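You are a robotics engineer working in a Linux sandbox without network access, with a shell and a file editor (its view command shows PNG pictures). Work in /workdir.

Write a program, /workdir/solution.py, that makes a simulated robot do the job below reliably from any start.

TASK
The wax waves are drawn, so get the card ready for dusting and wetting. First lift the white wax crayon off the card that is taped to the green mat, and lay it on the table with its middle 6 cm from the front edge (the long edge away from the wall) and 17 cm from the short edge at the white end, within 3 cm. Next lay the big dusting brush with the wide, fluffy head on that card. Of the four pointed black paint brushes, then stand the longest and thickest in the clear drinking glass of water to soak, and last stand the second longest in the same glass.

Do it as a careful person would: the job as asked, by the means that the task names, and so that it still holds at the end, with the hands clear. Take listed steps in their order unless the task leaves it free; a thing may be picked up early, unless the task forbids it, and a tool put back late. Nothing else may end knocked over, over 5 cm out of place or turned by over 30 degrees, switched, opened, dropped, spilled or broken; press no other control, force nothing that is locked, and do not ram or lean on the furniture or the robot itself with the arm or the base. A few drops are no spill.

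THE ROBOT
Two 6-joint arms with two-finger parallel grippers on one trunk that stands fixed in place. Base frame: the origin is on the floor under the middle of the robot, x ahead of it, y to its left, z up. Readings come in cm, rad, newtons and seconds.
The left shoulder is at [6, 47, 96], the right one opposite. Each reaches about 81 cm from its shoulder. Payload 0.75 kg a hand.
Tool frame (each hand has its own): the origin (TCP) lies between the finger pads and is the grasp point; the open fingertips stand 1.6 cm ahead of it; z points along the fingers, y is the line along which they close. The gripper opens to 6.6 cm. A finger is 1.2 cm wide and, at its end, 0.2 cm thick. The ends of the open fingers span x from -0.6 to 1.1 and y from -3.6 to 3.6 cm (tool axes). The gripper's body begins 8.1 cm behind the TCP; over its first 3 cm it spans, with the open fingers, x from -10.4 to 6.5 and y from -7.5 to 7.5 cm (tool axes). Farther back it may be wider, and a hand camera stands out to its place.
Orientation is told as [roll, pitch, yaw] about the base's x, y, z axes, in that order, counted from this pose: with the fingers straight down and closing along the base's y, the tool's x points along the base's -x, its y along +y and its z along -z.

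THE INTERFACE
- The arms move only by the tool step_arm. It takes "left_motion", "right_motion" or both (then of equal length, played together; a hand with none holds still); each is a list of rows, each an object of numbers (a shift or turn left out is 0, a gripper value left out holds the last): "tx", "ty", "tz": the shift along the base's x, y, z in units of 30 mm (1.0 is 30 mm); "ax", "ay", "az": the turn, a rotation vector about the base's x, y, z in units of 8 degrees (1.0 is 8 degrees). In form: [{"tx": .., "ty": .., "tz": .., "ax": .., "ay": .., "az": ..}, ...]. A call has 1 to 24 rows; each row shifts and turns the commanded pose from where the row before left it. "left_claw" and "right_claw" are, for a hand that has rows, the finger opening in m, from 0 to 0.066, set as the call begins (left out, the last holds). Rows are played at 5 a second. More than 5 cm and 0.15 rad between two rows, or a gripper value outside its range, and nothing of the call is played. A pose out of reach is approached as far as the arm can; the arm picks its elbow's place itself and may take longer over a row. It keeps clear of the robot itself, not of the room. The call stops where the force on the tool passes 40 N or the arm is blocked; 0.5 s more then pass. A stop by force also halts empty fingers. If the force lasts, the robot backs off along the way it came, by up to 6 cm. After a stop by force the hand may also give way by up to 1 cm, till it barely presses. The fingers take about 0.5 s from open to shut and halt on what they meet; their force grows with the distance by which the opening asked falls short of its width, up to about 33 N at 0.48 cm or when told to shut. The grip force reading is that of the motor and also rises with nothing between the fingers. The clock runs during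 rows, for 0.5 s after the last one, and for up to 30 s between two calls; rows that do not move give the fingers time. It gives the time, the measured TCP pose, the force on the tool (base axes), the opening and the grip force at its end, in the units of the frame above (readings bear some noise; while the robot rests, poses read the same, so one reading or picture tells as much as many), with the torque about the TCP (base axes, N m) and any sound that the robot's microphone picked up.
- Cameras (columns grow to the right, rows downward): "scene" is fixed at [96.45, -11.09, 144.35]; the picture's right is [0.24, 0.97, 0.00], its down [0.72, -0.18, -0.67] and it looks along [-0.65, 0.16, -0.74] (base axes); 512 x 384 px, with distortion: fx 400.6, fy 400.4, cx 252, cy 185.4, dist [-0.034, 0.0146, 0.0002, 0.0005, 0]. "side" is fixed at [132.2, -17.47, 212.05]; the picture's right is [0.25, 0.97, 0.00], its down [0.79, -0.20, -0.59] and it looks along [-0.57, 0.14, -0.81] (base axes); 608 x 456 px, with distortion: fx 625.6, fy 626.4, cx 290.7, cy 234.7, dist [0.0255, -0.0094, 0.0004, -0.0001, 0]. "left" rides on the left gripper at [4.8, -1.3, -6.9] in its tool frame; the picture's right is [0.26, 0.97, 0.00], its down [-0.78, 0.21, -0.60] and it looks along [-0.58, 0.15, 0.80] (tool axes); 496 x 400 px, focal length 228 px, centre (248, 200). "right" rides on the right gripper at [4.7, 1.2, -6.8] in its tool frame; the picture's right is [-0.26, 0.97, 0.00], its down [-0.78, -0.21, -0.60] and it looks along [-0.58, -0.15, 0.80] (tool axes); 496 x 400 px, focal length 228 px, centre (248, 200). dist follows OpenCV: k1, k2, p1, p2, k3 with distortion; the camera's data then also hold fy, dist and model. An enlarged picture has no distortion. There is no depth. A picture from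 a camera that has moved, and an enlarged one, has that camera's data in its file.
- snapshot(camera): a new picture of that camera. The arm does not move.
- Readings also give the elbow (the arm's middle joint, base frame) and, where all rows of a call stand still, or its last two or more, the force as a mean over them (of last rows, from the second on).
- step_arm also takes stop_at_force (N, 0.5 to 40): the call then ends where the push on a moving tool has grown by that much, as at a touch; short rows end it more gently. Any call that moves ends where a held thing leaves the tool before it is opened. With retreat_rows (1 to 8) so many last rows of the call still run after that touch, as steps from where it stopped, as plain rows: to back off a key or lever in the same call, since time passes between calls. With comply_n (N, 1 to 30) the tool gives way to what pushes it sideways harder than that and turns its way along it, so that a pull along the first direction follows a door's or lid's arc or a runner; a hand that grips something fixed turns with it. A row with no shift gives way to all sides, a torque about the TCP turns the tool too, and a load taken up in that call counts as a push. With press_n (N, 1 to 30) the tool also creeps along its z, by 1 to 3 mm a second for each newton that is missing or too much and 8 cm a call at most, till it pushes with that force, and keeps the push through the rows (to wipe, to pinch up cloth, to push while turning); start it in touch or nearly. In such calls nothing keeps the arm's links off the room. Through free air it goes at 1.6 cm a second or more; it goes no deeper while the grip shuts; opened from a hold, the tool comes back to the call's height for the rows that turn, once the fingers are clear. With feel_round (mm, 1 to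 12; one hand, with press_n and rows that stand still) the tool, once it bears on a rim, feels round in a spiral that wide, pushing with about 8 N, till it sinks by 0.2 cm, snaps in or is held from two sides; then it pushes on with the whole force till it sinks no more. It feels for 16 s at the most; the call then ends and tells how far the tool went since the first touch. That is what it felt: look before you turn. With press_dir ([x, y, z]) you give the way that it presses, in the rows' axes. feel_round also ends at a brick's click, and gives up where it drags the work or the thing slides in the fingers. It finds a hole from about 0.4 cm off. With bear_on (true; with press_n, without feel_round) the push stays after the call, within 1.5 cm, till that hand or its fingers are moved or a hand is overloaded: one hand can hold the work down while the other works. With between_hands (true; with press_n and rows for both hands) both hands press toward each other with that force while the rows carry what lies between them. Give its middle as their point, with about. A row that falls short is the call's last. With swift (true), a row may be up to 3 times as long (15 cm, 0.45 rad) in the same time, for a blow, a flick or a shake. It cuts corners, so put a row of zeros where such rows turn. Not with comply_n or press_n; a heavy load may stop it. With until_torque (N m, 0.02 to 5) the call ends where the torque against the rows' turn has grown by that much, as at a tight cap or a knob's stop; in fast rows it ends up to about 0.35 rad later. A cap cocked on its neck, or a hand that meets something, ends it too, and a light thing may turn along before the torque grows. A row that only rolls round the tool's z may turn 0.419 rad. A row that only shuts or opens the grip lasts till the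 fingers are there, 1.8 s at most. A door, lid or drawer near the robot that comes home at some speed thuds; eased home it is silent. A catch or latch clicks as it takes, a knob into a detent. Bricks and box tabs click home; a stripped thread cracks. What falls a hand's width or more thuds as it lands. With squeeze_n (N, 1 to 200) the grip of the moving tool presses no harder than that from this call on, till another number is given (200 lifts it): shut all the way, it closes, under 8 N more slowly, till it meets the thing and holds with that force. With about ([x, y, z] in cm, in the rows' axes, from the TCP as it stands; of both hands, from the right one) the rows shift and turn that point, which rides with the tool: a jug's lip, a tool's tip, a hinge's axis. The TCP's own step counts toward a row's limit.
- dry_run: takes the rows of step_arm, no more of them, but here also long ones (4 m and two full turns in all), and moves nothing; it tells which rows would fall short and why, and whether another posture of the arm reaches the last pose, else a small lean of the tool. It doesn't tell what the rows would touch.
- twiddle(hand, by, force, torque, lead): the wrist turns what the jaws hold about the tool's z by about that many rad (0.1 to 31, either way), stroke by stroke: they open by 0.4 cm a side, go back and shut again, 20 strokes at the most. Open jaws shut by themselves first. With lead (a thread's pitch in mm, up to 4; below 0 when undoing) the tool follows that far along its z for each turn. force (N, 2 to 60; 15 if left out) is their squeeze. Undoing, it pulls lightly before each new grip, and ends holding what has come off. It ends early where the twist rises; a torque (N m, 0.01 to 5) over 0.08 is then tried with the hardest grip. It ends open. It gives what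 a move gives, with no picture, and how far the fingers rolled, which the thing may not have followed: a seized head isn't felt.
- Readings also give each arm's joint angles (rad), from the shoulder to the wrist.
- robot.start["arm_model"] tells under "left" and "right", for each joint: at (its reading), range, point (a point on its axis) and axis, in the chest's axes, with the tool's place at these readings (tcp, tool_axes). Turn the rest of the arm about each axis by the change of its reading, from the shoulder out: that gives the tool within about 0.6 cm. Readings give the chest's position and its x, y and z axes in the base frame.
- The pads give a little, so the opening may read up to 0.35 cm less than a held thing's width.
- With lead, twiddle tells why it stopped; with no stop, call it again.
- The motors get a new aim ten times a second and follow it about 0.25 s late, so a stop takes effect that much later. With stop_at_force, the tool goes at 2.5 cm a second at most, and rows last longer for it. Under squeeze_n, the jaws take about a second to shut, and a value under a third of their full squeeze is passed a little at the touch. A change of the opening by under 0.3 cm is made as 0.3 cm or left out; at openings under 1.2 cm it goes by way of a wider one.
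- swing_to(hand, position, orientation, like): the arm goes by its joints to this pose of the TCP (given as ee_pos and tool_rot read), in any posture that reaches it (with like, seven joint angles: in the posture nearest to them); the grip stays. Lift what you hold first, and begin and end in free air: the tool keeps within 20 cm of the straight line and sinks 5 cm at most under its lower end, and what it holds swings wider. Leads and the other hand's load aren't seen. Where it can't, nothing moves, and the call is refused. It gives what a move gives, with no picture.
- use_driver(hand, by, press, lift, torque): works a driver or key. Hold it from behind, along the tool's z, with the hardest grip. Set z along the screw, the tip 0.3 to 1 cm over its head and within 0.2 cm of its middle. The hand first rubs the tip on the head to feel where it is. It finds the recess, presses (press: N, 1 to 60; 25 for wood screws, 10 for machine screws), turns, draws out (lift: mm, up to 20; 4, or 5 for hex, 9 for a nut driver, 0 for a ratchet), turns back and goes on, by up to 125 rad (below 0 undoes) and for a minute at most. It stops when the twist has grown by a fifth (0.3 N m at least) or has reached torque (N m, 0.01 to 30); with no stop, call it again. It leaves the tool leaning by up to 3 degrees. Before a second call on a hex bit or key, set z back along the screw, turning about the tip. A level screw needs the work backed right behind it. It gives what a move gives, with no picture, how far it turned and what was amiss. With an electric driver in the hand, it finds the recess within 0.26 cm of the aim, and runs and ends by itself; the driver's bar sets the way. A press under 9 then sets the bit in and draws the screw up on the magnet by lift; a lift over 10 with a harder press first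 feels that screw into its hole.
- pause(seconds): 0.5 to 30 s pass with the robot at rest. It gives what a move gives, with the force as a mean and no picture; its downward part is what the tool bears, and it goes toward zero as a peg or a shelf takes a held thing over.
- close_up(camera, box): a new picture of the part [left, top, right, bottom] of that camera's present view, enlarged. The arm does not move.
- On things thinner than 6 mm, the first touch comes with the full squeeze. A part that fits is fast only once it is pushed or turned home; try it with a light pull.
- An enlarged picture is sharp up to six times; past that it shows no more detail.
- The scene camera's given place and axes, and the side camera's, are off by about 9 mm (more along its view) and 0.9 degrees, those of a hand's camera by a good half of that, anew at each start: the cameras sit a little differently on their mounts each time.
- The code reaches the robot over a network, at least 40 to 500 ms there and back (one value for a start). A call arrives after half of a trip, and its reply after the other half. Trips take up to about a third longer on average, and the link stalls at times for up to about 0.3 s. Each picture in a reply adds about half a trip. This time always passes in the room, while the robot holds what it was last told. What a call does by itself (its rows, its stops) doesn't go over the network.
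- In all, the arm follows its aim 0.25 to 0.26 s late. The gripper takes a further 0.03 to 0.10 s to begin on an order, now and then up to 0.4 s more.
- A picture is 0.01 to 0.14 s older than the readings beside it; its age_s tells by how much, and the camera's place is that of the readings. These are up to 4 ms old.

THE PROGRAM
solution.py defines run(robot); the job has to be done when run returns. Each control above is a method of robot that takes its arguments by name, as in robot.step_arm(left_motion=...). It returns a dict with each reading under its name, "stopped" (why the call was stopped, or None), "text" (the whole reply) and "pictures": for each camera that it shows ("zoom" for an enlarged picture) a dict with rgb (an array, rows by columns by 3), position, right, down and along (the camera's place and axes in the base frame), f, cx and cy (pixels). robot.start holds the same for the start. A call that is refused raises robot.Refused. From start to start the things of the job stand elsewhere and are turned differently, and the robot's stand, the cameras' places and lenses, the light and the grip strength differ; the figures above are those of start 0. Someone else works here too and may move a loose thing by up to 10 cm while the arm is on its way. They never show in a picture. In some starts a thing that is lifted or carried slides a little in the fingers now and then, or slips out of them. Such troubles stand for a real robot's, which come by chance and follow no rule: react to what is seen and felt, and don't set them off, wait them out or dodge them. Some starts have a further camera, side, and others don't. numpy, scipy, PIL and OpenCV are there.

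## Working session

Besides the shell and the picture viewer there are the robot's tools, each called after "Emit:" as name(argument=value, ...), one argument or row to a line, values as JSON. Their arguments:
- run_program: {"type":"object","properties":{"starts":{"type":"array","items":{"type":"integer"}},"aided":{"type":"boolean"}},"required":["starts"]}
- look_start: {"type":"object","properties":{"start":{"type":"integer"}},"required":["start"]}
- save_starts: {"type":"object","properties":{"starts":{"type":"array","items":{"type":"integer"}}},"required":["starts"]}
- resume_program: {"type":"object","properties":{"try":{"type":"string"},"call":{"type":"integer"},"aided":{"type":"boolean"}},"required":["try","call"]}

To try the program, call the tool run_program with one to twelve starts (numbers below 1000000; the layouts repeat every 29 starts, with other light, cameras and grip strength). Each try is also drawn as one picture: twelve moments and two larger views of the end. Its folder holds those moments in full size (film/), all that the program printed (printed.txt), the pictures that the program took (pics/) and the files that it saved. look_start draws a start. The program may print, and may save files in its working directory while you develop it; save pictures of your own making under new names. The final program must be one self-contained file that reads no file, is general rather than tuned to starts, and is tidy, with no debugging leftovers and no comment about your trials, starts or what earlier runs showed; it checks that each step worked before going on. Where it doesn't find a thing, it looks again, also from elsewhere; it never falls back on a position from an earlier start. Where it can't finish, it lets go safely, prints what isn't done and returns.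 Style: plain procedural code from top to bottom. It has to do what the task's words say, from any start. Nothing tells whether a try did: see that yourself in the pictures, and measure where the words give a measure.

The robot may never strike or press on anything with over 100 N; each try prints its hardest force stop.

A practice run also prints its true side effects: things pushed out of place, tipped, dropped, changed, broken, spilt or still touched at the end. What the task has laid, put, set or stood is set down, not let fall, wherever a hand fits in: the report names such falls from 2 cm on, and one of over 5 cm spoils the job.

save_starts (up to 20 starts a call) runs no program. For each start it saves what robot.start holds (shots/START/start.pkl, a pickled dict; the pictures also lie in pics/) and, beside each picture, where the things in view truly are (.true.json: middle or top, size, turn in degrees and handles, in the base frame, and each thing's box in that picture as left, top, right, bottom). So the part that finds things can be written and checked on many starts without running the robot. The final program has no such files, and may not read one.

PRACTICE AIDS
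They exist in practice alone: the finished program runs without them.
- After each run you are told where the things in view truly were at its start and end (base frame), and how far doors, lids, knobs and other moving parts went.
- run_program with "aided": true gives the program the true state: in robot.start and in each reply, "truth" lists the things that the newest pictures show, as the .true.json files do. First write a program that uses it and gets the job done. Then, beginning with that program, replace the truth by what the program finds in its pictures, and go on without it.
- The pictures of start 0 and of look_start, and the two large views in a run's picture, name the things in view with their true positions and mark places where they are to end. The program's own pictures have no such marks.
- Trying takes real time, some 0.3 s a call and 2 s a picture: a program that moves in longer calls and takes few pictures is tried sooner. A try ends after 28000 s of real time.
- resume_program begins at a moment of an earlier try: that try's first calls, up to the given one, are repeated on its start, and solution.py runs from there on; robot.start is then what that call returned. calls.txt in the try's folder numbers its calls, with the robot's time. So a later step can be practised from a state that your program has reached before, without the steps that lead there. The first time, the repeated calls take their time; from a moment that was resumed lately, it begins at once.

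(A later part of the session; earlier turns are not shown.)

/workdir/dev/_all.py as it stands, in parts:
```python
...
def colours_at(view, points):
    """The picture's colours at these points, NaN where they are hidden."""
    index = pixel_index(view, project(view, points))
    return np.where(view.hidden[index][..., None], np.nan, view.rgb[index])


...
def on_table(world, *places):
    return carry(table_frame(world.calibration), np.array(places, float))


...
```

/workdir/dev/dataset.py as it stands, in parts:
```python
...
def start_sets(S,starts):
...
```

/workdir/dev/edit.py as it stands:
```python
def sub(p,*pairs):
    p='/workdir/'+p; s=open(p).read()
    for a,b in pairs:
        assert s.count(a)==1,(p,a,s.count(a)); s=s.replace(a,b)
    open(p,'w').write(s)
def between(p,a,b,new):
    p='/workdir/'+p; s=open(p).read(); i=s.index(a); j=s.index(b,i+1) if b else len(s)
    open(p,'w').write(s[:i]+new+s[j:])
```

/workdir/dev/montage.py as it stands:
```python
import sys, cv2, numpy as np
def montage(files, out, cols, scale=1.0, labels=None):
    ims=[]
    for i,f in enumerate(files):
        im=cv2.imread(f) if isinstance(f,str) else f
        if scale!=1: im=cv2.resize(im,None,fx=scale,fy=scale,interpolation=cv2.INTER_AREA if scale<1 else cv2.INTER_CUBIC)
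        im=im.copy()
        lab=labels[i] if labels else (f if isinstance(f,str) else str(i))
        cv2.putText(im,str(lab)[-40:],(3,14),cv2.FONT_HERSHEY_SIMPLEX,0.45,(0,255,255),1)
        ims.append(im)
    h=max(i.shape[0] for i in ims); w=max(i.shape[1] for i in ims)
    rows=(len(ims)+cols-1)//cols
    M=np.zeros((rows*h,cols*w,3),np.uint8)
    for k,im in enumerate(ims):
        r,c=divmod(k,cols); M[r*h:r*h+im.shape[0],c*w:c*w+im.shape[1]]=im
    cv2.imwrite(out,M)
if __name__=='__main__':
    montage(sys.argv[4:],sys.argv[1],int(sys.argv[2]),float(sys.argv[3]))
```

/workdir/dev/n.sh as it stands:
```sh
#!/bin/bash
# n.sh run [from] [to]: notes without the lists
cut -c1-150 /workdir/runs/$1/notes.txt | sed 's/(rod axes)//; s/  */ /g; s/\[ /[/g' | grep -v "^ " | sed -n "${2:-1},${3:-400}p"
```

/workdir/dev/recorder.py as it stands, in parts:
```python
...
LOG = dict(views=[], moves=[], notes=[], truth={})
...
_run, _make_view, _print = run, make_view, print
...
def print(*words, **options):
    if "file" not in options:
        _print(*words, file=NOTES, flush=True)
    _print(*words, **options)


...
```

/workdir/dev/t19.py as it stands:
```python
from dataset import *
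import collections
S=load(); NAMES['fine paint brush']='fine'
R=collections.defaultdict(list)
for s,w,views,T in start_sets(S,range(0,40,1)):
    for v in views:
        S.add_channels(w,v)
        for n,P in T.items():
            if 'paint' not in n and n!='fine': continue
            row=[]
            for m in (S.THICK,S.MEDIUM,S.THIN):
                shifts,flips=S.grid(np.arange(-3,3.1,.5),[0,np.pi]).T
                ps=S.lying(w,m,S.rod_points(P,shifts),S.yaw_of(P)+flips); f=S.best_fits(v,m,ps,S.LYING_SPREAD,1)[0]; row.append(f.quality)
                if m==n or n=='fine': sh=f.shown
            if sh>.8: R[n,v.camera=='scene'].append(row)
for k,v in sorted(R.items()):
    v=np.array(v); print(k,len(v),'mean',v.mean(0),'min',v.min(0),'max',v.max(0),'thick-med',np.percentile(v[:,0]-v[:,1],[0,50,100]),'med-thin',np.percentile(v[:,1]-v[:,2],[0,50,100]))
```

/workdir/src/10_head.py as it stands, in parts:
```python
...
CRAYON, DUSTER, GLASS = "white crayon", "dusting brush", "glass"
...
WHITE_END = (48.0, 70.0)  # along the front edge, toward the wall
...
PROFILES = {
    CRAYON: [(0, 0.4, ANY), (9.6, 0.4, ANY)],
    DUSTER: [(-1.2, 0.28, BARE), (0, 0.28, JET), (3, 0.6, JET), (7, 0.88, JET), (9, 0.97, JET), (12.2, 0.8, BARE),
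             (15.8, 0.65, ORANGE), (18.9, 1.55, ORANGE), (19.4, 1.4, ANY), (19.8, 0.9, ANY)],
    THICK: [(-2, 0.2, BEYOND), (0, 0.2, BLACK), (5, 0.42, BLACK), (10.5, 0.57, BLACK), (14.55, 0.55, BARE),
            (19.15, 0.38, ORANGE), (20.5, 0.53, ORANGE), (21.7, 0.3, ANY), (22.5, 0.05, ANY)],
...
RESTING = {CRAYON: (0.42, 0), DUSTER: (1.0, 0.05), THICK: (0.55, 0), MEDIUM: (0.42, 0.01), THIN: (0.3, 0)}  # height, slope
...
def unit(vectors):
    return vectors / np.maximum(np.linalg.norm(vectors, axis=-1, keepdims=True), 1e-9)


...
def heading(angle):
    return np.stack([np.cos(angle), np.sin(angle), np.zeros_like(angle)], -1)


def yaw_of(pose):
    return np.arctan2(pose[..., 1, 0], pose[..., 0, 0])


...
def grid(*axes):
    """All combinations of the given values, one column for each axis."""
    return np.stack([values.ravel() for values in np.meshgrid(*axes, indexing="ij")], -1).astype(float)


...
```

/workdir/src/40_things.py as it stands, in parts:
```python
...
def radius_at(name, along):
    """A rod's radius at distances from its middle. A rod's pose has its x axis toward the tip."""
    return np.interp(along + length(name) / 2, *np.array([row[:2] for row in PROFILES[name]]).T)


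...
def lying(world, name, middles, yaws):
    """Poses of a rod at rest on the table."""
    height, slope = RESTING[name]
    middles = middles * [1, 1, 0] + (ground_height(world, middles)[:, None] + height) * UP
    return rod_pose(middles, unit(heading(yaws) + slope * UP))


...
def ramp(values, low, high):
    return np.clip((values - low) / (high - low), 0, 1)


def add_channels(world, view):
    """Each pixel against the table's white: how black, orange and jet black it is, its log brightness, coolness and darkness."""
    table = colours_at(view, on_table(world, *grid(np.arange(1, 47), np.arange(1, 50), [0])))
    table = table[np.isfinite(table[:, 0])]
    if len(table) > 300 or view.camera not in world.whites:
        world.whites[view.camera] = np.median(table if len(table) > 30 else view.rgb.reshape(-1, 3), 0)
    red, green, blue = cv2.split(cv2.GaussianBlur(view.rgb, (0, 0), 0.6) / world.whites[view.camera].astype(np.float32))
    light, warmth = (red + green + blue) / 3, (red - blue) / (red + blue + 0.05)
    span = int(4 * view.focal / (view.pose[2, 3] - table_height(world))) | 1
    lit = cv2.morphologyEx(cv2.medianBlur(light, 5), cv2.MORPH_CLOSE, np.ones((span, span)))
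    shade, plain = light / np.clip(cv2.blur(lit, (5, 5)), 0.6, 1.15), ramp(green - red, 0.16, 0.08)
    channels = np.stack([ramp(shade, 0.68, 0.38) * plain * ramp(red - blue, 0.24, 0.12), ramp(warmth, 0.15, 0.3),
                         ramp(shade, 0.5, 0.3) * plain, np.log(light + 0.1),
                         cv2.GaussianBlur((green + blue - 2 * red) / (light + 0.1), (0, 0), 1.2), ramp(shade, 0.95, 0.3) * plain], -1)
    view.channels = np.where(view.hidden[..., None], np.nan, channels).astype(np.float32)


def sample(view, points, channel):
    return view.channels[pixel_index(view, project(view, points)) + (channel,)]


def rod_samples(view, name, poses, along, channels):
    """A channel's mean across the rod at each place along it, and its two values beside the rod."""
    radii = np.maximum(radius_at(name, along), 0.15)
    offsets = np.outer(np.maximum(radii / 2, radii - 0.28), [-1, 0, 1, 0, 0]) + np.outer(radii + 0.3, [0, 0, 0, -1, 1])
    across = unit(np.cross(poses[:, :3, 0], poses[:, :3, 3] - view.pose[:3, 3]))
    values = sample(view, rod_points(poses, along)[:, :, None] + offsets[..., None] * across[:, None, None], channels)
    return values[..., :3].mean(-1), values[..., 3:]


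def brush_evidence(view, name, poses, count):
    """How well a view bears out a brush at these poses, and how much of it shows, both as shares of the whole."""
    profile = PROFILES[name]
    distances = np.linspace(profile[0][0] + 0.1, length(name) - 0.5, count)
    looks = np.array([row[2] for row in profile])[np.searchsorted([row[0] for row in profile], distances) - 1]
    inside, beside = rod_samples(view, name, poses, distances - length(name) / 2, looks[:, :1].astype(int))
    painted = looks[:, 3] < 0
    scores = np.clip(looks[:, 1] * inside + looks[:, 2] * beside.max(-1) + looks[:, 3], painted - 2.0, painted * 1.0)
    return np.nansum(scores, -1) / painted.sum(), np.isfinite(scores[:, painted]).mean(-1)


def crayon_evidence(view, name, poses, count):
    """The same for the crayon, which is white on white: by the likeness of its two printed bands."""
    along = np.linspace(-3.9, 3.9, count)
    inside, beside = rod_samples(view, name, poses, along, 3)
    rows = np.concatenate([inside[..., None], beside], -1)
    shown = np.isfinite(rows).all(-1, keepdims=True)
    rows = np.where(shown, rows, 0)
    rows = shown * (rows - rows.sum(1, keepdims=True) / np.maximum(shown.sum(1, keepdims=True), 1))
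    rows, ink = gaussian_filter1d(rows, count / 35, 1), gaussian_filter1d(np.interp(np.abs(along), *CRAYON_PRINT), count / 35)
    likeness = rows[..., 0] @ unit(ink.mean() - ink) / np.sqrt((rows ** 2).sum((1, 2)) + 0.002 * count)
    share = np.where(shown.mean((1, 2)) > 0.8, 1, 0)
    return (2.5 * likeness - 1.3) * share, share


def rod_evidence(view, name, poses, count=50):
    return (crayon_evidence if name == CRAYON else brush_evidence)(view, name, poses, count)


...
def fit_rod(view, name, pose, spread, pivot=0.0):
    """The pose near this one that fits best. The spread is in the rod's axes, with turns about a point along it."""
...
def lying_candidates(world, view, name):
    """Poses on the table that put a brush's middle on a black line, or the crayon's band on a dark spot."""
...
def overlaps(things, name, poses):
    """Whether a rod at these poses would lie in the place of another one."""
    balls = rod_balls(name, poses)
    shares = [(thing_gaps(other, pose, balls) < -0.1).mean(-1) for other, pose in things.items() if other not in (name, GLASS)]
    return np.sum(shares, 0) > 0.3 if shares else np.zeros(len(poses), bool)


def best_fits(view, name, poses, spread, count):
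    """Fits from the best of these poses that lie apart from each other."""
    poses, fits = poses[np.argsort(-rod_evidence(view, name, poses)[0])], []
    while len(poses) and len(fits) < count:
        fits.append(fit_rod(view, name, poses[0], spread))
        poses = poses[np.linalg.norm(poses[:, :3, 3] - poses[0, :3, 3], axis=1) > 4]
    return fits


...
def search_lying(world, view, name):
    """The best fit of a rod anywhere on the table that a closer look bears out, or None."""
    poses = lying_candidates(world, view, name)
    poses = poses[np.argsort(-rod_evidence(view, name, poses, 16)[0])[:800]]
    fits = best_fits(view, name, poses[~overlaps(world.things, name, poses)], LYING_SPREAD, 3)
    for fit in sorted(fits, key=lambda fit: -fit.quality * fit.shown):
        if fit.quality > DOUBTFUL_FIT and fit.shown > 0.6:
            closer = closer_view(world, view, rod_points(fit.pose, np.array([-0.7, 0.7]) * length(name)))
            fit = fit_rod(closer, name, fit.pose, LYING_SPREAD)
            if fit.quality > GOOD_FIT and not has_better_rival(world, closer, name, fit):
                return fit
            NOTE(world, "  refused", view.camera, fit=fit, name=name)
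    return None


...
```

```bash
cd /workdir; for s in 6 8 10; do echo "== $s"; grep STOPPED runs/015_start$s/notes.txt | cut -c1-200; dev/n.sh 015_start$s | grep -v "follow\|search\|own\|round\|assumed" | cut -c1-150; done; grep changed runs/015_start{6,8,10}/notes.txt | sed 's/.*notes.txt://; s/\[.glass.*\] \[/ [/' | cut -c1-150
```

```text
== 6
   call 78 STOPPED stopped in row 8 (right hand): the held thing left the tool; the commanded pose is now the measured one
[33 v15 75s] rival second longest third longest 0.94 0.8
[34 v16 75s] plan white crayon right 0.0 [10. 0. 0.] 0.13
[46 v20 105s] shut right off [0.14 0.42 0.17] 0.76 0.8 19.5
[63 v27 133s] plan dusting brush right -0.5 [10. 0. 180.] 0.08
[76 v31 160s] shut right off [0.15 0.3 0.29] 1.78 1.9 20.4
Trying again, as the right hand was stopped (stopped in row 8 (right hand): the held thing left the tool; the commanded pose is now the measured one).
[84 v35 171s] plan longest paint brush left -1.0 [10. 8. 0.] 3.03
[89 v38 186s] changed set() ['glass', 'longest paint brush', 'second longest paint brush', 'white crayon', 'dusting brush'] [0. 6.59 0. 0. 0.04 
Trying again, as something has moved while the hand was on its way.
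[94 v41 194s] plan longest paint brush left -5.5 [20. 0. 180.] 1.66
[105 v45 212s] shut left off [0.13 -0.26 0.16] 0.8 0.88 19.5
[135 v60 260s] plan second longest paint brush left -2.0 [10. 0. 180.] 0.72
[147 v64 280s] shut left off [0.24 -0.38 0.19] 0.72 0.77 20.4
== 8
   call 98 STOPPED stopped in row 1 (right hand): the force on the tool passed its limit at 40 N (the readings are from after the stop); the commanded pose is now the measured one
[6 v2 17s] calibrate left 36 48 0.77
[9 v3 29s] calibrate left 32 48 1.36
[18 v6 51s] calibrate right 21 48 6.37
[21 v7 61s] calibrate right 37 48 4.44
[30 v13 72s] rival dusting brush longest paint 0.65 0.66
[31 v14 72s] rival longest paint second longest 0.71 0.87
[32 v15 72s] rival longest paint third longest 0.47 0.36
[32 v15 72s] rival longest paint second longest 0.47 0.43
[36 v19 72s] rival second longest third longest 0.91 1.0
[37 v20 72s] plan white crayon right 0.0 [0. 0. 180.] 0.0
[42 v23 94s] rival longest paint second longest 0.68 0.87
[43 v24 94s] rival longest paint second longest 0.47 0.42
[44 v25 94s] rival longest paint second longest 0.69 0.8
[44 v25 94s] changed set() ['glass', 'dusting brush', 'longest paint brush', 'second longest paint brush', 'white crayon'] [0.03 0. 9.17 0. 0.19 0
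Trying again, as something has moved while the hand was on its way.
[48 v28 101s] plan white crayon right 1.0 [-10. 0. 180.] 0.28
[61 v34 126s] shut right off [0.38 0.48 0.15] 0.73 0.8 25.7
[67 v38 131s] rival second longest dusting brush 0.43 0.33
[67 v38 131s] rival second longest longest paint 0.43 0.86
[69 v40 131s] rival second longest longest paint 0.5 0.9
[71 v42 131s] changed set() ['glass', 'dusting brush', 'longest paint brush', 'second longest paint brush'] [0. 25.93 0.04 0. 0.68]
[83 v47 155s] plan dusting brush right -0.5 [10. 0. 180.] 0.11
[87 v50 163s] rival second longest dusting brush 0.42 0.33
[87 v50 163s] rival second longest longest paint 0.42 0.85
[99 v56 179s] shut right off [-0.2 -0.14 0.14] 1.74 1.9 20.7
[106 v61 184s] rival second longest longest paint 0.58 0.87
[107 v62 184s] rival second longest third longest 0.45 0.58
[122 v70 205s] plan longest paint brush left -1.0 [-10. 8. 0.] 0.72
[134 v74 229s] shut left off [0.11 -0.19 0.2 ] 0.42 1.13 19.7
Trying again, as the fingers did not close on the longest paint brush.
[136 v74 233s] leg left off [-0.27 0.14 -1.06] turn [1.15 0.88 -0.1 ]
[141 v77 240s] plan longest paint brush left -2.5 [0. 0. 180.] 0.01
[153 v81 261s] shut left off [0.1 -0.21 0.19] 0.73 1.04 24.7
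[183 v96 308s] plan second longest paint brush right -2.0 [0. -8. 180.] 1.49
[187 v98 317s] changed set() ['glass', 'second longest paint brush', 'white crayon', 'dusting brush', 'longest paint brush'] [0.01 2.21 0.05 0.01 0.01
Trying again, as something has moved while the hand was on its way.
== 10
[33 v16 78s] plan white crayon right 1.0 [-10. 30. 180.] 7.94
[37 v18 97s] changed {'white crayon'} ['glass', 'dusting brush', 'longest paint brush', 'second longest paint brush', 'white crayon'] [0. 0.5 0.5 
Trying again, as something has moved while the hand was on its way.
[41 v21 105s] plan white crayon right 1.0 [-10. 30. 180.] 7.92
[44 v23 114s] changed {'white crayon'} ['glass', 'dusting brush', 'longest paint brush', 'second longest paint brush', 'white crayon'] [0. 0.57 0.44
Trying again, as something has moved while the hand was on its way.
[48 v26 124s] plan white crayon right 1.0 [-10. 30. 180.] 7.96
[51 v28 134s] changed {'white crayon'} ['glass', 'dusting brush', 'longest paint brush', 'second longest paint brush', 'white crayon'] [0. 0.7 0.3 
Trying again, as something has moved while the hand was on its way.
[55 v31 144s] plan white crayon right 1.0 [-10. 30. 180.] 7.98
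[58 v33 154s] changed {'white crayon'} ['glass', 'dusting brush', 'longest paint brush', 'second longest paint brush', 'white crayon'] [0. 0.81 0.59
Trying again, as something has moved while the hand was on its way.
[62 v36 164s] plan white crayon right 1.0 [-10. 30. 180.] 7.97
[65 v38 174s] changed {'white crayon'} ['glass', 'dusting brush', 'longest paint brush', 'second longest paint brush', 'white crayon'] [0. 0.53 0.28
Trying again, as something has moved while the hand was on its way.
[69 v41 184s] plan white crayon right 1.0 [-10. 30. 180.] 8.03
[72 v43 194s] changed {'white crayon'} ['glass', 'dusting brush', 'longest paint brush', 'second longest paint brush', 'white crayon'] [0. 0.87 0.24
Trying again, as something has moved while the hand was on its way.
[76 v46 203s] plan white crayon right 1.0 [-10. 30. 180.] 7.99
[79 v48 212s] changed {'white crayon'} ['glass', 'dusting brush', 'longest paint brush', 'second longest paint brush', 'white crayon'] [0. 0.67 0.19
Trying again, as something has moved while the hand was on its way.
[83 v51 221s] plan white crayon right 1.0 [-10. 30. 180.] 8.02
[86 v53 231s] changed {'white crayon'} ['glass', 'dusting brush', 'longest paint brush', 'second longest paint brush', 'white crayon'] [0. 0.48 0.49
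Trying again, as something has moved while the hand was on its way.
[90 v56 241s] plan white crayon right 1.0 [-10. 30. 180.] 7.98
[93 v58 252s] changed {'white crayon'} ['glass', 'dusting brush', 'longest paint brush', 'second longest paint brush', 'white crayon'] [0. 0.75 0.26
Trying again, as something has moved while the hand was on its way.
[98 v61 264s] plan white crayon right 1.0 [-10. 30. 180.] 8.01
[101 v63 274s] changed {'white crayon'} ['glass', 'dusting brush', 'longest paint brush', 'second longest paint brush', 'white crayon'] [0. 0.5 0.2
Trying again, as something has moved while the hand was on its way.
[105 v66 284s] plan white crayon right 1.0 [-10. 30. 180.] 7.99
[108 v68 295s] changed {'white crayon'} ['glass', 'dusting brush', 'longest paint brush', 'second longest paint brush', 'white crayon'] [0. 0.27 0.2
Trying again, as something has moved while the hand was on its way.
[112 v71 305s] plan white crayon right 1.0 [-10. 30. 180.] 8.0
[115 v73 316s] changed {'white crayon'} ['glass', 'dusting brush', 'longest paint brush', 'second longest paint brush', 'white crayon'] [0. 0.48 0.1
Trying again, as something has moved while the hand was on its way.
[119 v76 326s] plan white crayon right 1.0 [-10. 30. 180.] 7.94
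[122 v78 337s] changed {'white crayon'} ['glass', 'dusting brush', 'longest paint brush', 'second longest paint brush', 'white crayon'] [0. 0.39 0.1
Trying again, as something has moved while the hand was on its way.
[126 v81 347s] plan white crayon right 1.0 [-10. 30. 180.] 7.99
[89 v38 186s] changed set()  [0.   6.59 0.   0.   0.04 0.03]
[44 v25 94s] changed set()  [0.03 0.   9.17 0.   0.19 0.03]
[71 v42 131s] changed set()  [ 0.   25.93  0.04  0.    0.68]
[187 v98 317s] changed set()  [0.01 2.21 0.05 0.01 0.01 0.02]
[37 v18 97s] changed {'white crayon'}  [0.   0.5  0.5  0.29 0.   0.08]
[44 v23 114s] changed {'white crayon'}  [0.   0.57 0.44 0.23 0.   0.03]
[51 v28 134s] changed {'white crayon'}  [0.   0.7  0.3  0.64 0.   0.02]
[58 v33 154s] changed {'white crayon'}  [0.   0.81 0.59 0.32 0.   0.02]
[65 v38 174s] changed {'white crayon'}  [0.   0.53 0.28 0.39 0.   0.02]
[72 v43 194s] changed {'white crayon'}  [0.   0.87 0.24 0.3  0.   0.02]
[79 v48 212s] changed {'white crayon'}  [0.   0.67 0.19 0.36 0.   0.02]
[86 v53 231s] changed {'white crayon'}  [0.   0.48 0.49 0.29 0.   0.02]
[93 v58 252s] changed {'white crayon'}  [0.   0.75 0.26 0.35 0.   0.02]
[101 v63 274s] changed {'white crayon'}  [0.   0.5  0.24 0.35 0.   0.03]
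[108 v68 295s] changed {'white crayon'}  [0.   0.27 0.21 0.31 0.   0.03]
[115 v73 316s] changed {'white crayon'}  [0.   0.48 0.15 0.35 0.   0.03]
[122 v78 337s] changed {'white crayon'}  [0.   0.39 0.1  0.35 0.   0.03]
```

```bash
cd /workdir; python - <<'E'
import sys; sys.path.insert(0,'/workdir/dev')
from edit import *
between('dev/recorder.py','def make_view(','TRUE_NAMES','''def flush(keep):
    for entry in LOG["views"][:len(LOG["views"]) - keep]:
        view = entry["view"]
        if not isinstance(view, dict):
            entry["view"] = {k: v for k, v in vars(view).items() if k in ("camera", "given", "focal", "centre", "angles", "pose")}
            entry["view"]["png"] = cv2.imencode(".png", view.rgb.astype(np.uint8))[1]


def make_view(world, camera, picture):
    view = _make_view(world, camera, picture)
    LOG["world"] = world
    LOG["views"].append(dict(call=world.robot.count, view=view, truth=LOG["truth"], reading={k: v for k, v in world.reading.items() if k != "pictures"},
                             calibration=world.calibration.copy(), covariance=world.covariance.copy(), things=dict(world.things),
                             load=world.load and SimpleNamespace(**vars(world.load))))
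    flush(3)
    return view


''')
between('dev/recorder.py','    print("cpu"',None,'''    import resource
    print("cpu", round(time.process_time() - began, 1), "pictures", len(LOG["views"]), "MB", resource.getrusage(resource.RUSAGE_SELF).ru_maxrss // 1024)
    world = LOG.pop("world", None)
    flush(0)
    LOG["start"] = robot.start
    LOG["calibration"] = None if world is None else world.calibration
    pickle.dump(LOG, open("log.pkl", "wb"))
''')
E
ls runs/015_start8/pics | grep png | sed -n '13,24p' | tr '\n' ' '; ls runs/015_start10/pics | grep png | sed -n '13,24p' | tr '\n' ' '; dev/n.sh 015_start8 1 26 | cut -c1-130; dev/n.sh 015_start10 1 16 | cut -c1-130
```

```text
034_zoom.png 037_zoom.png 038_zoom.png 039_zoom.png 040_zoom.png 041_zoom.png 043_zoom.png 044_zoom.png 045_zoom.png 046_zoom.png 047_zoom.png 048_zoom.png 034_zoom.png 037_zoom.png 038_zoom.png 039_zoom.png 040_zoom.png 041_zoom.png 043_zoom.png 044_zoom.png 048_zoom.png 049_zoom.png 052_zoom.png 053_zoom.png [6 v2 17s] calibrate left 36 48 0.77
[9 v3 29s] calibrate left 32 48 1.36
[18 v6 51s] calibrate right 21 48 6.37
[21 v7 61s] calibrate right 37 48 4.44
[29 v12 72s] search scene glass q 1.12 shown 1.00 err [-0.05 -0.24 0. ]
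[29 v12 72s] search scene dusting brush none
[30 v13 72s] rival dusting brush longest paint 0.65 0.66
[30 v13 72s] search left dusting brush q 0.65 shown 0.66 err [15.58 -13.76 -0.71] yaw 88.1/0.0 pitch 2.9/3
[31 v14 72s] rival longest paint second longest 0.71 0.87
[31 v14 72s] refused scene longest paint q 0.71 shown 1.00 err [-5.91 -17.59 -0.05] yaw -98.6/-90.0 pitch -0.0/0
[32 v15 72s] rival longest paint third longest 0.47 0.36
[32 v15 72s] rival longest paint second longest 0.47 0.43
[32 v15 72s] search scene longest paint q 0.47 shown 1.00 err [13.61 17.44 -0.05] yaw 81.5/-90.0 pitch -0.0/0
[33 v16 72s] refused scene second longest q 0.26 shown 1.00 err [30.7 -41.08 -0.27] yaw 3.4/-98.0 pitch 0.6/1
[34 v17 72s] refused scene second longest q 0.39 shown 1.00 err [-29.97 46.25 0.27] yaw -177.5/-98.0 pitch 0.6/1
[34 v17 72s] search scene second longest none
[35 v18 72s] refused left second longest q 0.19 shown 1.00 err [30.89 -40.7 -0.24] yaw 2.7/-98.0 pitch 0.6/1
[35 v18 72s] search left second longest none
[36 v19 72s] rival second longest third longest 0.91 1.0
[36 v19 72s] search right second longest q 0.91 shown 0.85 err [-25.09 40.52 0.28] yaw -179.2/-98.0 pitch 0.6/1
[37 v20 72s] search scene white crayon q 0.90 shown 1.00 err [1.31 0.29 -0.08] yaw -100.0/79.0 pitch -0.0/0
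[37 v20 72s] round set()
[37 v20 72s] plan white crayon right 0.0 [0. 0. 180.] 0.0
[41 v22 94s] follow scene dusting brush q 0.18 shown 1.00 err [14.24 -14.25 -0.78] yaw 91.6/0.0 pitch 2.9/3
[41 v22 94s] follow right dusting brush q 0.07 shown 0.89 err [17.95 -13.72 -0.83] yaw 87.8/0.0 pitch 2.9/3
[41 v22 94s] search scene dusting brush none
[29 v12 78s] search scene glass q 0.81 shown 1.00 err [-0.24 0.21 0. ]
[30 v13 78s] search scene dusting brush q 0.67 shown 1.00 err [0.26 -0.13 -0.22] yaw 45.8/45.0 pitch 2.8/3
[31 v14 78s] search scene longest paint q 0.89 shown 1.00 err [0.39 -0.04 -0.05] yaw -44.3/-45.0 pitch -0.0/0
[32 v15 78s] search scene second longest q 0.95 shown 1.00 err [0.13 -0.12 0.02] yaw 33.7/34.0 pitch 0.6/1
[33 v16 78s] search scene white crayon q 0.98 shown 1.00 err [0.4 0.16 -0.08] yaw -55.8/124.0 pitch 0.0/0
[33 v16 78s] round set()
[33 v16 78s] plan white crayon right 1.0 [-10. 30. 180.] 7.94
[37 v18 97s] follow right glass q 0.21 shown 0.77 err [0.12 0.14 -0.04]
[37 v18 97s] search scene glass none
[37 v18 97s] search right glass none
[37 v18 97s] follow right white crayon q 0.15 shown 1.00 err [0.52 -0.02 -0.08] yaw -55.5/124.0 pitch 0.0/0
[37 v18 97s] search scene white crayon none
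[37 v18 97s] search right white crayon none
[37 v18 97s] changed {'white crayon'} ['glass', 'dusting brush', 'longest paint brush', 'second longest paint brush', 'white crayo
Trying again, as something has moved while the hand was on its way.
[41 v21 105s] round set()
```

```bash
cd /workdir; ls runs/015_start8/pics | grep png | head -14 | tr '\n' ' '; python dev/montage.py dev/m1.png 3 1 $(ls runs/015_start8/pics/*.png | sed -n '10,12p;14p') runs/015_start10/pics/043_zoom.png runs/015_start10/pics/044_zoom.png
```

```text
000_left.png 000_right.png 000_scene.png 000_side.png 005_zoom.png 008_zoom.png 013_zoom.png 015_zoom.png 021_zoom.png 025_zoom.png 029_zoom.png 032_zoom.png 034_zoom.png 037_zoom.png 
```

View /workdir/dev/m1.png

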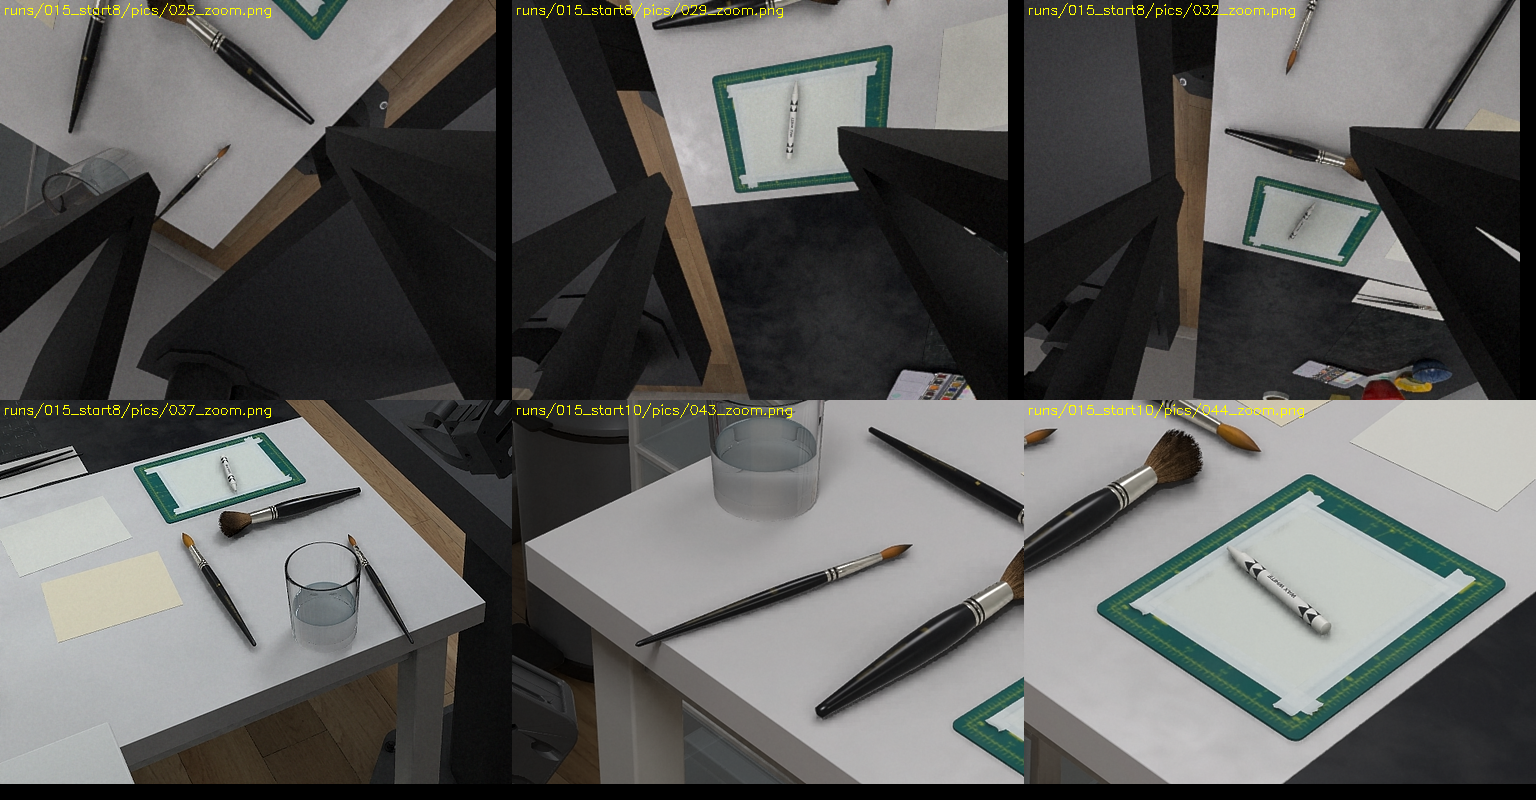

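```bash
cd /workdir; cat runs/015_start8/pics/037_zoom.json | head -c 600; echo; cat > dev/picview.py <<'E'
from dataset import *
import json
def pic_view(S,run,name,s):
    _,w,views,T=next(start_sets(S,[s]))
    j=json.load(open(f'/workdir/runs/{run}/pics/{name}.json')); j['rgb']=cv2.imread(f'/workdir/runs/{run}/pics/{name}.png')[...,::-1]
    v=S.make_view(w,'scene',j); v.hidden[1:-1,1:-1]=False; S.add_channels(w,v); return w,v,T
E
cat > dev/t28.py <<'E'
from picview import *
S=load(); w,v,T=pic_view(S,'015_start8','037_zoom',8)
for n in (S.DUSTER,S.THICK,S.MEDIUM):
    P=T[n]; P=S.lying(w,n,P[None,:3,3],S.yaw_of(P)[None])[0]; f=S.fit_rod(v,n,P,S.LYING_SPREAD); print(n,f.quality,(f.pose-P)[:3,3])
    poses=S.lying_candidates(w,v,n); d=np.linalg.norm(poses[:,:3,3]-P[:3,3],axis=1)+5*np.linalg.norm(poses[:,:3,0]-P[:3,0],axis=1)
    sc=S.rod_evidence(v,n,poses,16)[0]; o=np.argsort(-sc); print(len(poses)//72,'nearest',d.min(),'top',sc[o[:5]],d[o[:5]], 'first near',np.argmax(d[o]<2),sc[o][np.argmax(d[o]<2)])
    print([(round(f.quality,2),f.pose[:2,3]) for f in S.best_fits(v,n,poses[o[:800]],S.LYING_SPREAD,3)])
im=np.nan_to_num(v.channels[...,[0,2,1]])*255; cv2.imwrite('dev/m1.png',cv2.resize(np.c_[im,].astype(np.uint8),None,fx=2,fy=2))
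E
OPENBLAS_NUM_THREADS=1 python dev/t28.py
```

```text
{"position": [74.0, 84.59, 147.66], "right": [-0.8709, 0.4914, 0.0], "down": [0.2615, 0.4636, -0.8466], "along": [-0.416, -0.7373, -0.5322], "f": 936.7, "cx": 354.6, "cy": 37.7, "age_s": 0.089}
dusting brush 0.6149024522226108 [0.08 0.36 0.  ]
267 nearest 1.7895246753700895 top [0.14 0.09 0.06 0.05 0.04] [22.76 28.03 22.49 23.2  27.37] first near 7183 -0.8236664036909739
[(np.float64(0.3), array([47.98,  1.76])), (np.float64(0.18), array([47.86,  8.87])), (np.float64(0.18), array([27.64, -5.29]))]
longest paint brush 0.8027486629875576 [ 0.2  -0.06 -0.  ]
400 nearest 0.22427792846393468 top [0.86 0.73 0.69 0.6  0.6 ] [ 0.54  0.83  0.22  0.22 19.71] first near 0 0.8574029444716871
[(np.float64(0.81), array([48.2 ,  2.81])), (np.float64(0.67), array([31.49, 11.5 ])), (np.float64(0.41), array([32.74, 19.06]))]
second longest paint brush 0.879281790160081 [ 0.07 -0.16  0.  ]
268 nearest 0.2738443434824097 top [0.58 0.46 0.34 0.33 0.33] [ 0.27  0.78 18.49 15.8   1.69] first near 0 0.5833714663982391
[(np.float64(0.88), array([31.59, 11.57])), (np.float64(0.53), array([32.38, 17.36])), (np.float64(0.41), array([48.1 ,  4.23]))]
```

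```bash
cd /workdir; export OPENBLAS_NUM_THREADS=1; python - <<'E'
import sys; sys.path.insert(0,'/workdir/dev')
from edit import *
between('src/40_things.py','def lying_candidates(','def overlaps(','''def lying_candidates(world, view, name):
    """Poses on and about the table's white end that put a brush's middle on a black line, or the crayon's band on a dark spot."""
    cells = on_table(world, *grid(np.arange(-2, WHITE_END[0] + (10 if name == CRAYON else 2), 0.3), np.arange(-2, 56, 0.3), [RESTING[name][0] + 0.1]))
    ring = cells[:, None] + (radius_at(name, 0) + 0.8) * heading(np.arange(8) * np.pi / 4)
    if name == CRAYON:
        spots, anchor = cells[sample(view, cells, 5) - np.sort(sample(view, ring, 5))[:, -2] > 0.12], 2.4
    else:
        channel = PROFILES[name][1][2][0]
        beside = np.nan_to_num(sample(view, ring, channel), nan=1).reshape(-1, 2, 4).max(1).min(1)
        spots, anchor = cells[sample(view, cells, channel) - beside > 0.5], 0.0
    spot, yaws = grid(np.arange(0, len(spots), len(spots) // 600 + 1), np.radians(np.arange(0, 360, 5))).T
    return lying(world, name, spots[spot.astype(int)] - anchor * heading(yaws), yaws)


''')
E
python dev/t28.py; python dev/t19.py
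```

```text
dusting brush 0.6149024522226108 [0.08 0.36 0.  ]
355 nearest 0.7077770745568076 top [0.24 0.23 0.2  0.17 0.15] [ 1.44  1.14  1.55  1.92 15.63] first near 0 0.24037705610195795
[(np.float64(0.57), array([34.12, -5.57])), (np.float64(0.3), array([48.  ,  1.85])), (np.float64(0.3), array([29.34, -5.67]))]
longest paint brush 0.8027486629875576 [ 0.2  -0.06 -0.  ]
358 nearest 0.22427792846393468 top [0.86 0.73 0.69 0.6  0.6 ] [ 0.54  0.83  0.22  0.22 19.71] first near 0 0.8574029444716871
[(np.float64(0.81), array([48.2 ,  2.81])), (np.float64(0.67), array([31.49, 11.5 ])), (np.float64(0.37), array([48.08, 10.42]))]
second longest paint brush 0.879281790160081 [ 0.07 -0.16  0.  ]
342 nearest 0.2738443434824097 top [0.58 0.57 0.47 0.43 0.42] [ 0.27  0.78  1.08 16.1   2.58] first near 0 0.5833714663982391
[(np.float64(0.89), array([31.58, 11.56])), (np.float64(0.53), array([32.38, 17.36])), (np.float64(0.41), array([48.1 ,  4.23]))]
('fine', False) 16 mean [-0.4  -0.3  -0.05] min [-0.74 -0.78 -0.48] max [-0.22  0.33  0.51] thick-med [-0.75 -0.07  0.11] med-thin [-0.72 -0.24  0.14]
('fine', True) 5 mean [ 0.01 -0.02 -0.03] min [-0.31 -0.28 -0.41] max [0.35 0.2  0.36] thick-med [-0.18  0.02  0.2 ] med-thin [-0.34  0.13  0.24]
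('longest paint brush', False) 14 mean [0.89 0.68 0.54] min [ 0.68  0.26 -0.08] max [0.97 0.87 0.67] thick-med [0.05 0.19 0.71] med-thin [0.01 0.12 0.36]
('longest paint brush', True) 40 mean [0.87 0.56 0.41] min [0.67 0.29 0.19] max [0.96 0.72 0.56] thick-med [0.11 0.31 0.42] med-thin [0.08 0.15 0.3 ]
('second longest paint brush', False) 22 mean [0.76 0.93 0.8 ] min [0.47 0.77 0.07] max [0.99 0.99 0.96] thick-med [-0.41 -0.13  0.01] med-thin [-0.08  0.1   0.87]
('second longest paint brush', True) 40 mean [0.45 0.78 0.75] min [0.18 0.46 0.3 ] max [0.59 0.96 0.91] thick-med [-0.42 -0.34 -0.19] med-thin [-0.16  0.05  0.25]
('third longest paint brush', False) 7 mean [-0.21  0.13  0.42] min [-0.41 -0.16  0.09] max [-0.04  0.34  0.62] thick-med [-0.46 -0.34 -0.24] med-thin [-0.36 -0.28 -0.25]
('third longest paint brush', True) 2 mean [-0.05  0.15  0.34] min [-0.32 -0.21 -0.05] max [0.23 0.51 0.73] thick-med [-0.29 -0.2  -0.11] med-thin [-0.22 -0.19 -0.16]
```

```bash
cd /workdir; cat > dev/t29.py <<'E'
from picview import *
S=load(); out=[]
def strip(v,n,P,lab):
    P=S.lying(w,n,P[None,:3,3],S.yaw_of(P)[None])[0]; f=S.fit_rod(v,n,P,S.LYING_SPREAD); P=f.pose
    ac=S.unit(np.cross(P[:3,0],P[:3,3]-v.pose[:3,3]))
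    a,b=np.meshgrid(np.arange(-12,12,.04),np.arange(-2.,2.,.04))
    pts=P[:3,3]+a[...,None]*P[:3,0]+b[...,None]*ac
    im=np.nan_to_num(S.colours_at(v,pts))[...,::-1]*1.3; ch=np.nan_to_num(np.stack([S.sample(v,pts,0)*.4,S.sample(v,pts,2),S.sample(v,pts,1)],-1))*255
    im=np.clip(np.r_[im,ch],0,255).astype(np.uint8)
    for x in np.arange(-9.9,9.9,.5):
        for sg in (-1,1): cv2.circle(im,(int((x+12)*25),int(150+sg*25*S.radius_at(n,x))),1,(255,0,255),-1)
    L=np.exp(S.sample(v,pts,3))-.1
    print(lab,'%.2f'%f.quality,L[10:91:5,180:300].mean(1))
    out.append((im,lab+' %.2f'%f.quality))
w,v,T=pic_view(S,'015_start8','037_zoom',8); strip(v,S.DUSTER,T[S.DUSTER],'8z')
for s,w,views,T in start_sets(S,[8,10,17,20,27,31,14]):
    S.add_channels(w,views[0]); strip(views[0],S.DUSTER,T[S.DUSTER],str(s))
montage([o[0] for o in out],'dev/m1.png',2,1,[o[1] for o in out])
E
OPENBLAS_NUM_THREADS=1 python dev/t29.py
```

```text
8z 0.61 [0.99 1.   0.72 0.28 0.71 0.26 0.09 0.09 0.09 0.1  0.12 0.23 0.3  0.37 0.58 0.76 0.83]
8 0.62 [1.03 0.97 0.71 0.53 0.56 0.35 0.16 0.1  0.09 0.09 0.12 0.25 0.39 0.48 0.58 0.72 0.8 ]
10 0.68 [0.78 0.7  0.62 0.53 0.38 0.21 0.13 0.13 0.15 0.2  0.33 0.4  0.4  0.57 0.82 0.92 0.94]
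17 0.58 [0.89 0.89 0.76 0.37 0.14 0.16 0.38 0.61 0.36 0.16 0.13 0.27 0.62 0.83 0.86 0.89 0.92]
20 0.75 [0.84 0.74 0.59 0.48 0.36 0.16 0.1  0.11 0.13 0.32 0.45 0.23 0.22 0.5  0.83 0.93 0.92]
27 0.73 [1.04 1.05 0.98 0.69 0.38 0.28 0.22 0.13 0.1  0.09 0.11 0.19 0.34 0.47 0.53 0.62 0.75]
31 0.62 [0.99 0.99 0.91 0.66 0.4  0.36 0.3  0.18 0.11 0.1  0.11 0.17 0.3  0.42 0.5  0.6  0.72]
14 0.76 [0.73 0.64 0.57 0.5  0.38 0.23 0.14 0.12 0.15 0.19 0.22 0.26 0.36 0.59 0.84 0.95 0.97]
```

View /workdir/dev/m1.png

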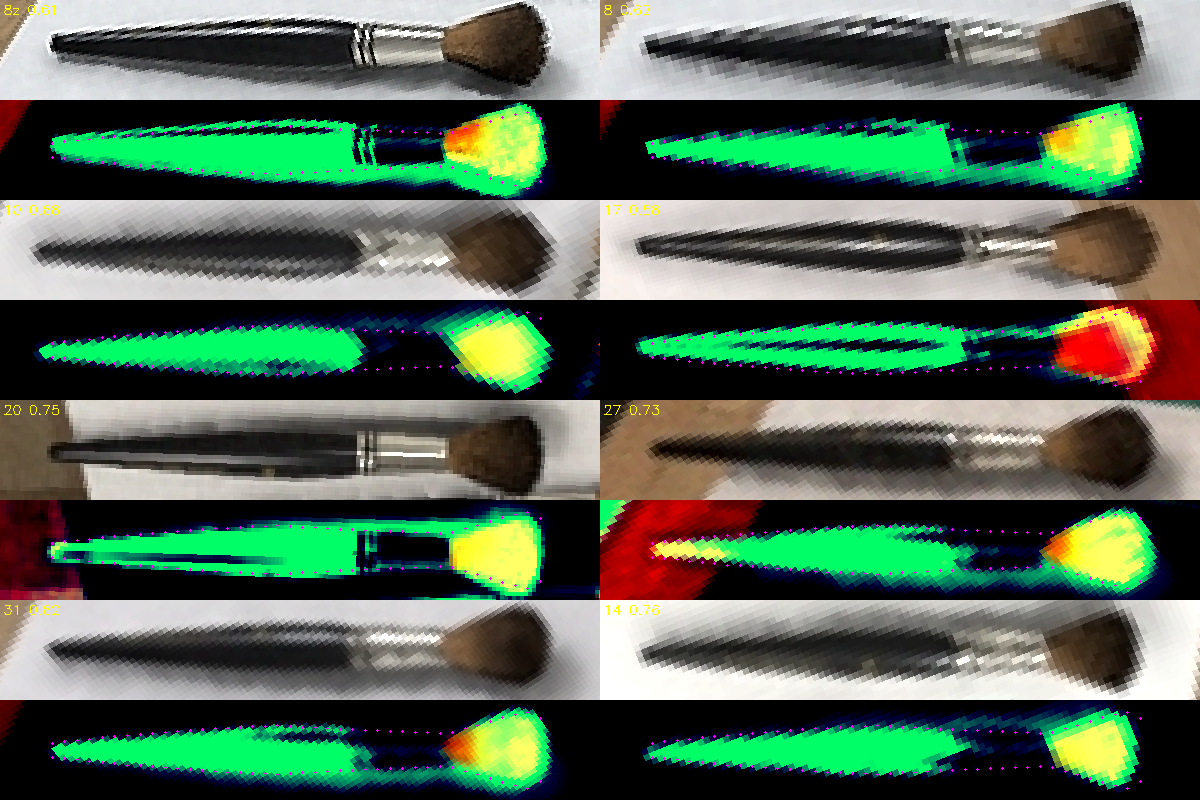

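```bash
cd /workdir; export OPENBLAS_NUM_THREADS=1; cat > dev/t30.py <<'E'
"""search benchmark without close-ups"""
from picview import *
import time
S=load(); S.closer_view=lambda w,v,p:v
names=[getattr(S,a) for a in sys.argv[1].split(',')]
def sets():
    w,v,T=pic_view(S,'015_start8','037_zoom',8); yield '8z',w,[v],T
    yield from start_sets(S,range(0,40,1))
t=time.time(); Q={n:[] for n in names}
for s,w,views,T in sets():
  for v in views:
    S.add_channels(w,v); w.things={}
    for n in names:
        f=S.search_lying(w,v,n)
        if n not in T: continue
        P=S.lying(w,n,T[n][None,:3,3],S.yaw_of(T[n])[None])[0]; sh=S.rod_evidence(v,n,P[None])[1][0]
        if f is None:
            if sh>.9: print(s,v.camera,n,'MISSED shown %.2f q %.2f'%(sh,S.fit_rod(v,n,P,S.LYING_SPREAD).quality))
        elif np.linalg.norm((f.pose-P)[:2,3])>1.6 or (n!=S.CRAYON and f.pose[:3,0]@P[:3,0]<.9): print(s,v.camera,n,'WRONG q %.2f shown %.2f'%(f.quality,f.shown),(f.pose-P)[:2,3],'true shown %.2f'%sh)
        else: Q[n].append(f.quality)
print(time.time()-t,{n:(len(q),np.percentile(q,[0,10,50])) for n,q in Q.items()})
E
python dev/t30.py DUSTER; python - <<'E'
import sys; sys.path.insert(0,'/workdir/dev')
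from edit import *
sub('src/40_things.py',("""    channels = np.stack([""","""    matt = cv2.morphologyEx(shade, cv2.MORPH_OPEN, np.ones((span // 8 + 2,) * 2))
    channels = np.stack(["""),("ramp(shade, 0.5, 0.3) * plain","ramp(matt, 0.42, 0.25) * plain"))
E
python dev/t30.py DUSTER;  python dev/t24.py | tail -12
```

```text
205.08193802833557 {'dusting brush': (67, array([0.49, 0.62, 0.82]))}
8z scene dusting brush MISSED shown 1.00 q 0.66
86.95006942749023 {'dusting brush': (67, array([0.56, 0.65, 0.84]))}
scene 75 cols: q along across flip thick
[[ 0.56 -0.3  -0.41 -0.17 -0.17]
 [ 0.64 -0.24 -0.32 -0.05 -0.06]
 [ 0.85  0.06 -0.13  0.08  0.14]
 [ 0.96  0.46  0.21  0.38  0.31]
 [ 0.99  0.63  0.34  0.58  0.41]]
hand 53 cols: q along across flip thick
[[ 0.42 -0.05 -0.29 -0.12 -0.28]
 [ 0.46 -0.02 -0.23 -0.05 -0.19]
 [ 0.75  0.41 -0.01  0.2  -0.04]
 [ 0.97  1.06  0.2   0.65  0.11]
 [ 1.    1.18  0.37  0.68  0.26]]
```

```bash
cd /workdir; export OPENBLAS_NUM_THREADS=1; python dev/t28.py | head -3; python - <<'E'
import sys; sys.path.insert(0,'/workdir/dev')
from edit import *
sub('src/40_things.py',
("def rod_samples(view, name, poses, along, channels):","def rod_samples(view, name, poses, along, channels, slack):"),
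("np.outer(radii + 0.3, [0, 0, 0, -1, 1])","np.outer(radii + 0.3 + slack, [0, 0, 0, -1, 1])"),
("def brush_evidence(view, name, poses, count):","def brush_evidence(view, name, poses, count, slack):"),
("looks[:, :1].astype(int))","looks[:, :1].astype(int), slack)"),
("def crayon_evidence(view, name, poses, count):","def crayon_evidence(view, name, poses, count, slack):"),
("rod_samples(view, name, poses, along, 3)","rod_samples(view, name, poses, along, 3, slack / 3)"),
("""def rod_evidence(view, name, poses, count=50):
    return (crayon_evidence if name == CRAYON else brush_evidence)(view, name, poses, count)""",
"""def rod_evidence(view, name, poses, count=50, slack=0.0):
    return (crayon_evidence if name == CRAYON else brush_evidence)(view, name, poses, count, slack)"""),
("poses[np.argsort(-rod_evidence(view, name, poses)[0])], []","poses[np.argsort(-rod_evidence(view, name, poses, slack=0.3)[0])], []"),
("rod_evidence(view, name, poses, 16)[0]","rod_evidence(view, name, poses, 16, 0.6)[0]"),
("LYING_SPREAD, 3)","LYING_SPREAD, 4)"))
E
sed -i 's/S.rod_evidence(v,n,poses,16)/S.rod_evidence(v,n,poses,16,.6)/' dev/t28.py; python dev/t28.py | head -3
```

```text
dusting brush 0.6630316419330867 [-0.07  0.36 -0.  ]
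369 nearest 1.1711402844422223 top [0.23 0.19 0.17 0.13 0.13] [22.76 23.05 22.9  28.03 22.49] first near 2607 -0.6236474414666494
[(np.float64(0.26), array([47.94,  1.48])), (np.float64(0.16), array([47.81,  9.11])), (np.float64(0.11), array([26.76, -4.76]))]
dusting brush 0.6630316419330867 [-0.07  0.36 -0.  ]
369 nearest 1.1711402844422223 top [0.32 0.32 0.31 0.31 0.31] [ 2.51 16.85  2.94 16.87  2.69] first near 781 -0.3674573302268982
[(np.float64(0.67), array([33.87, -5.85])), (np.float64(0.1), array([26.79, -4.72])), (np.float64(0.26), array([47.94,  1.48]))]
```

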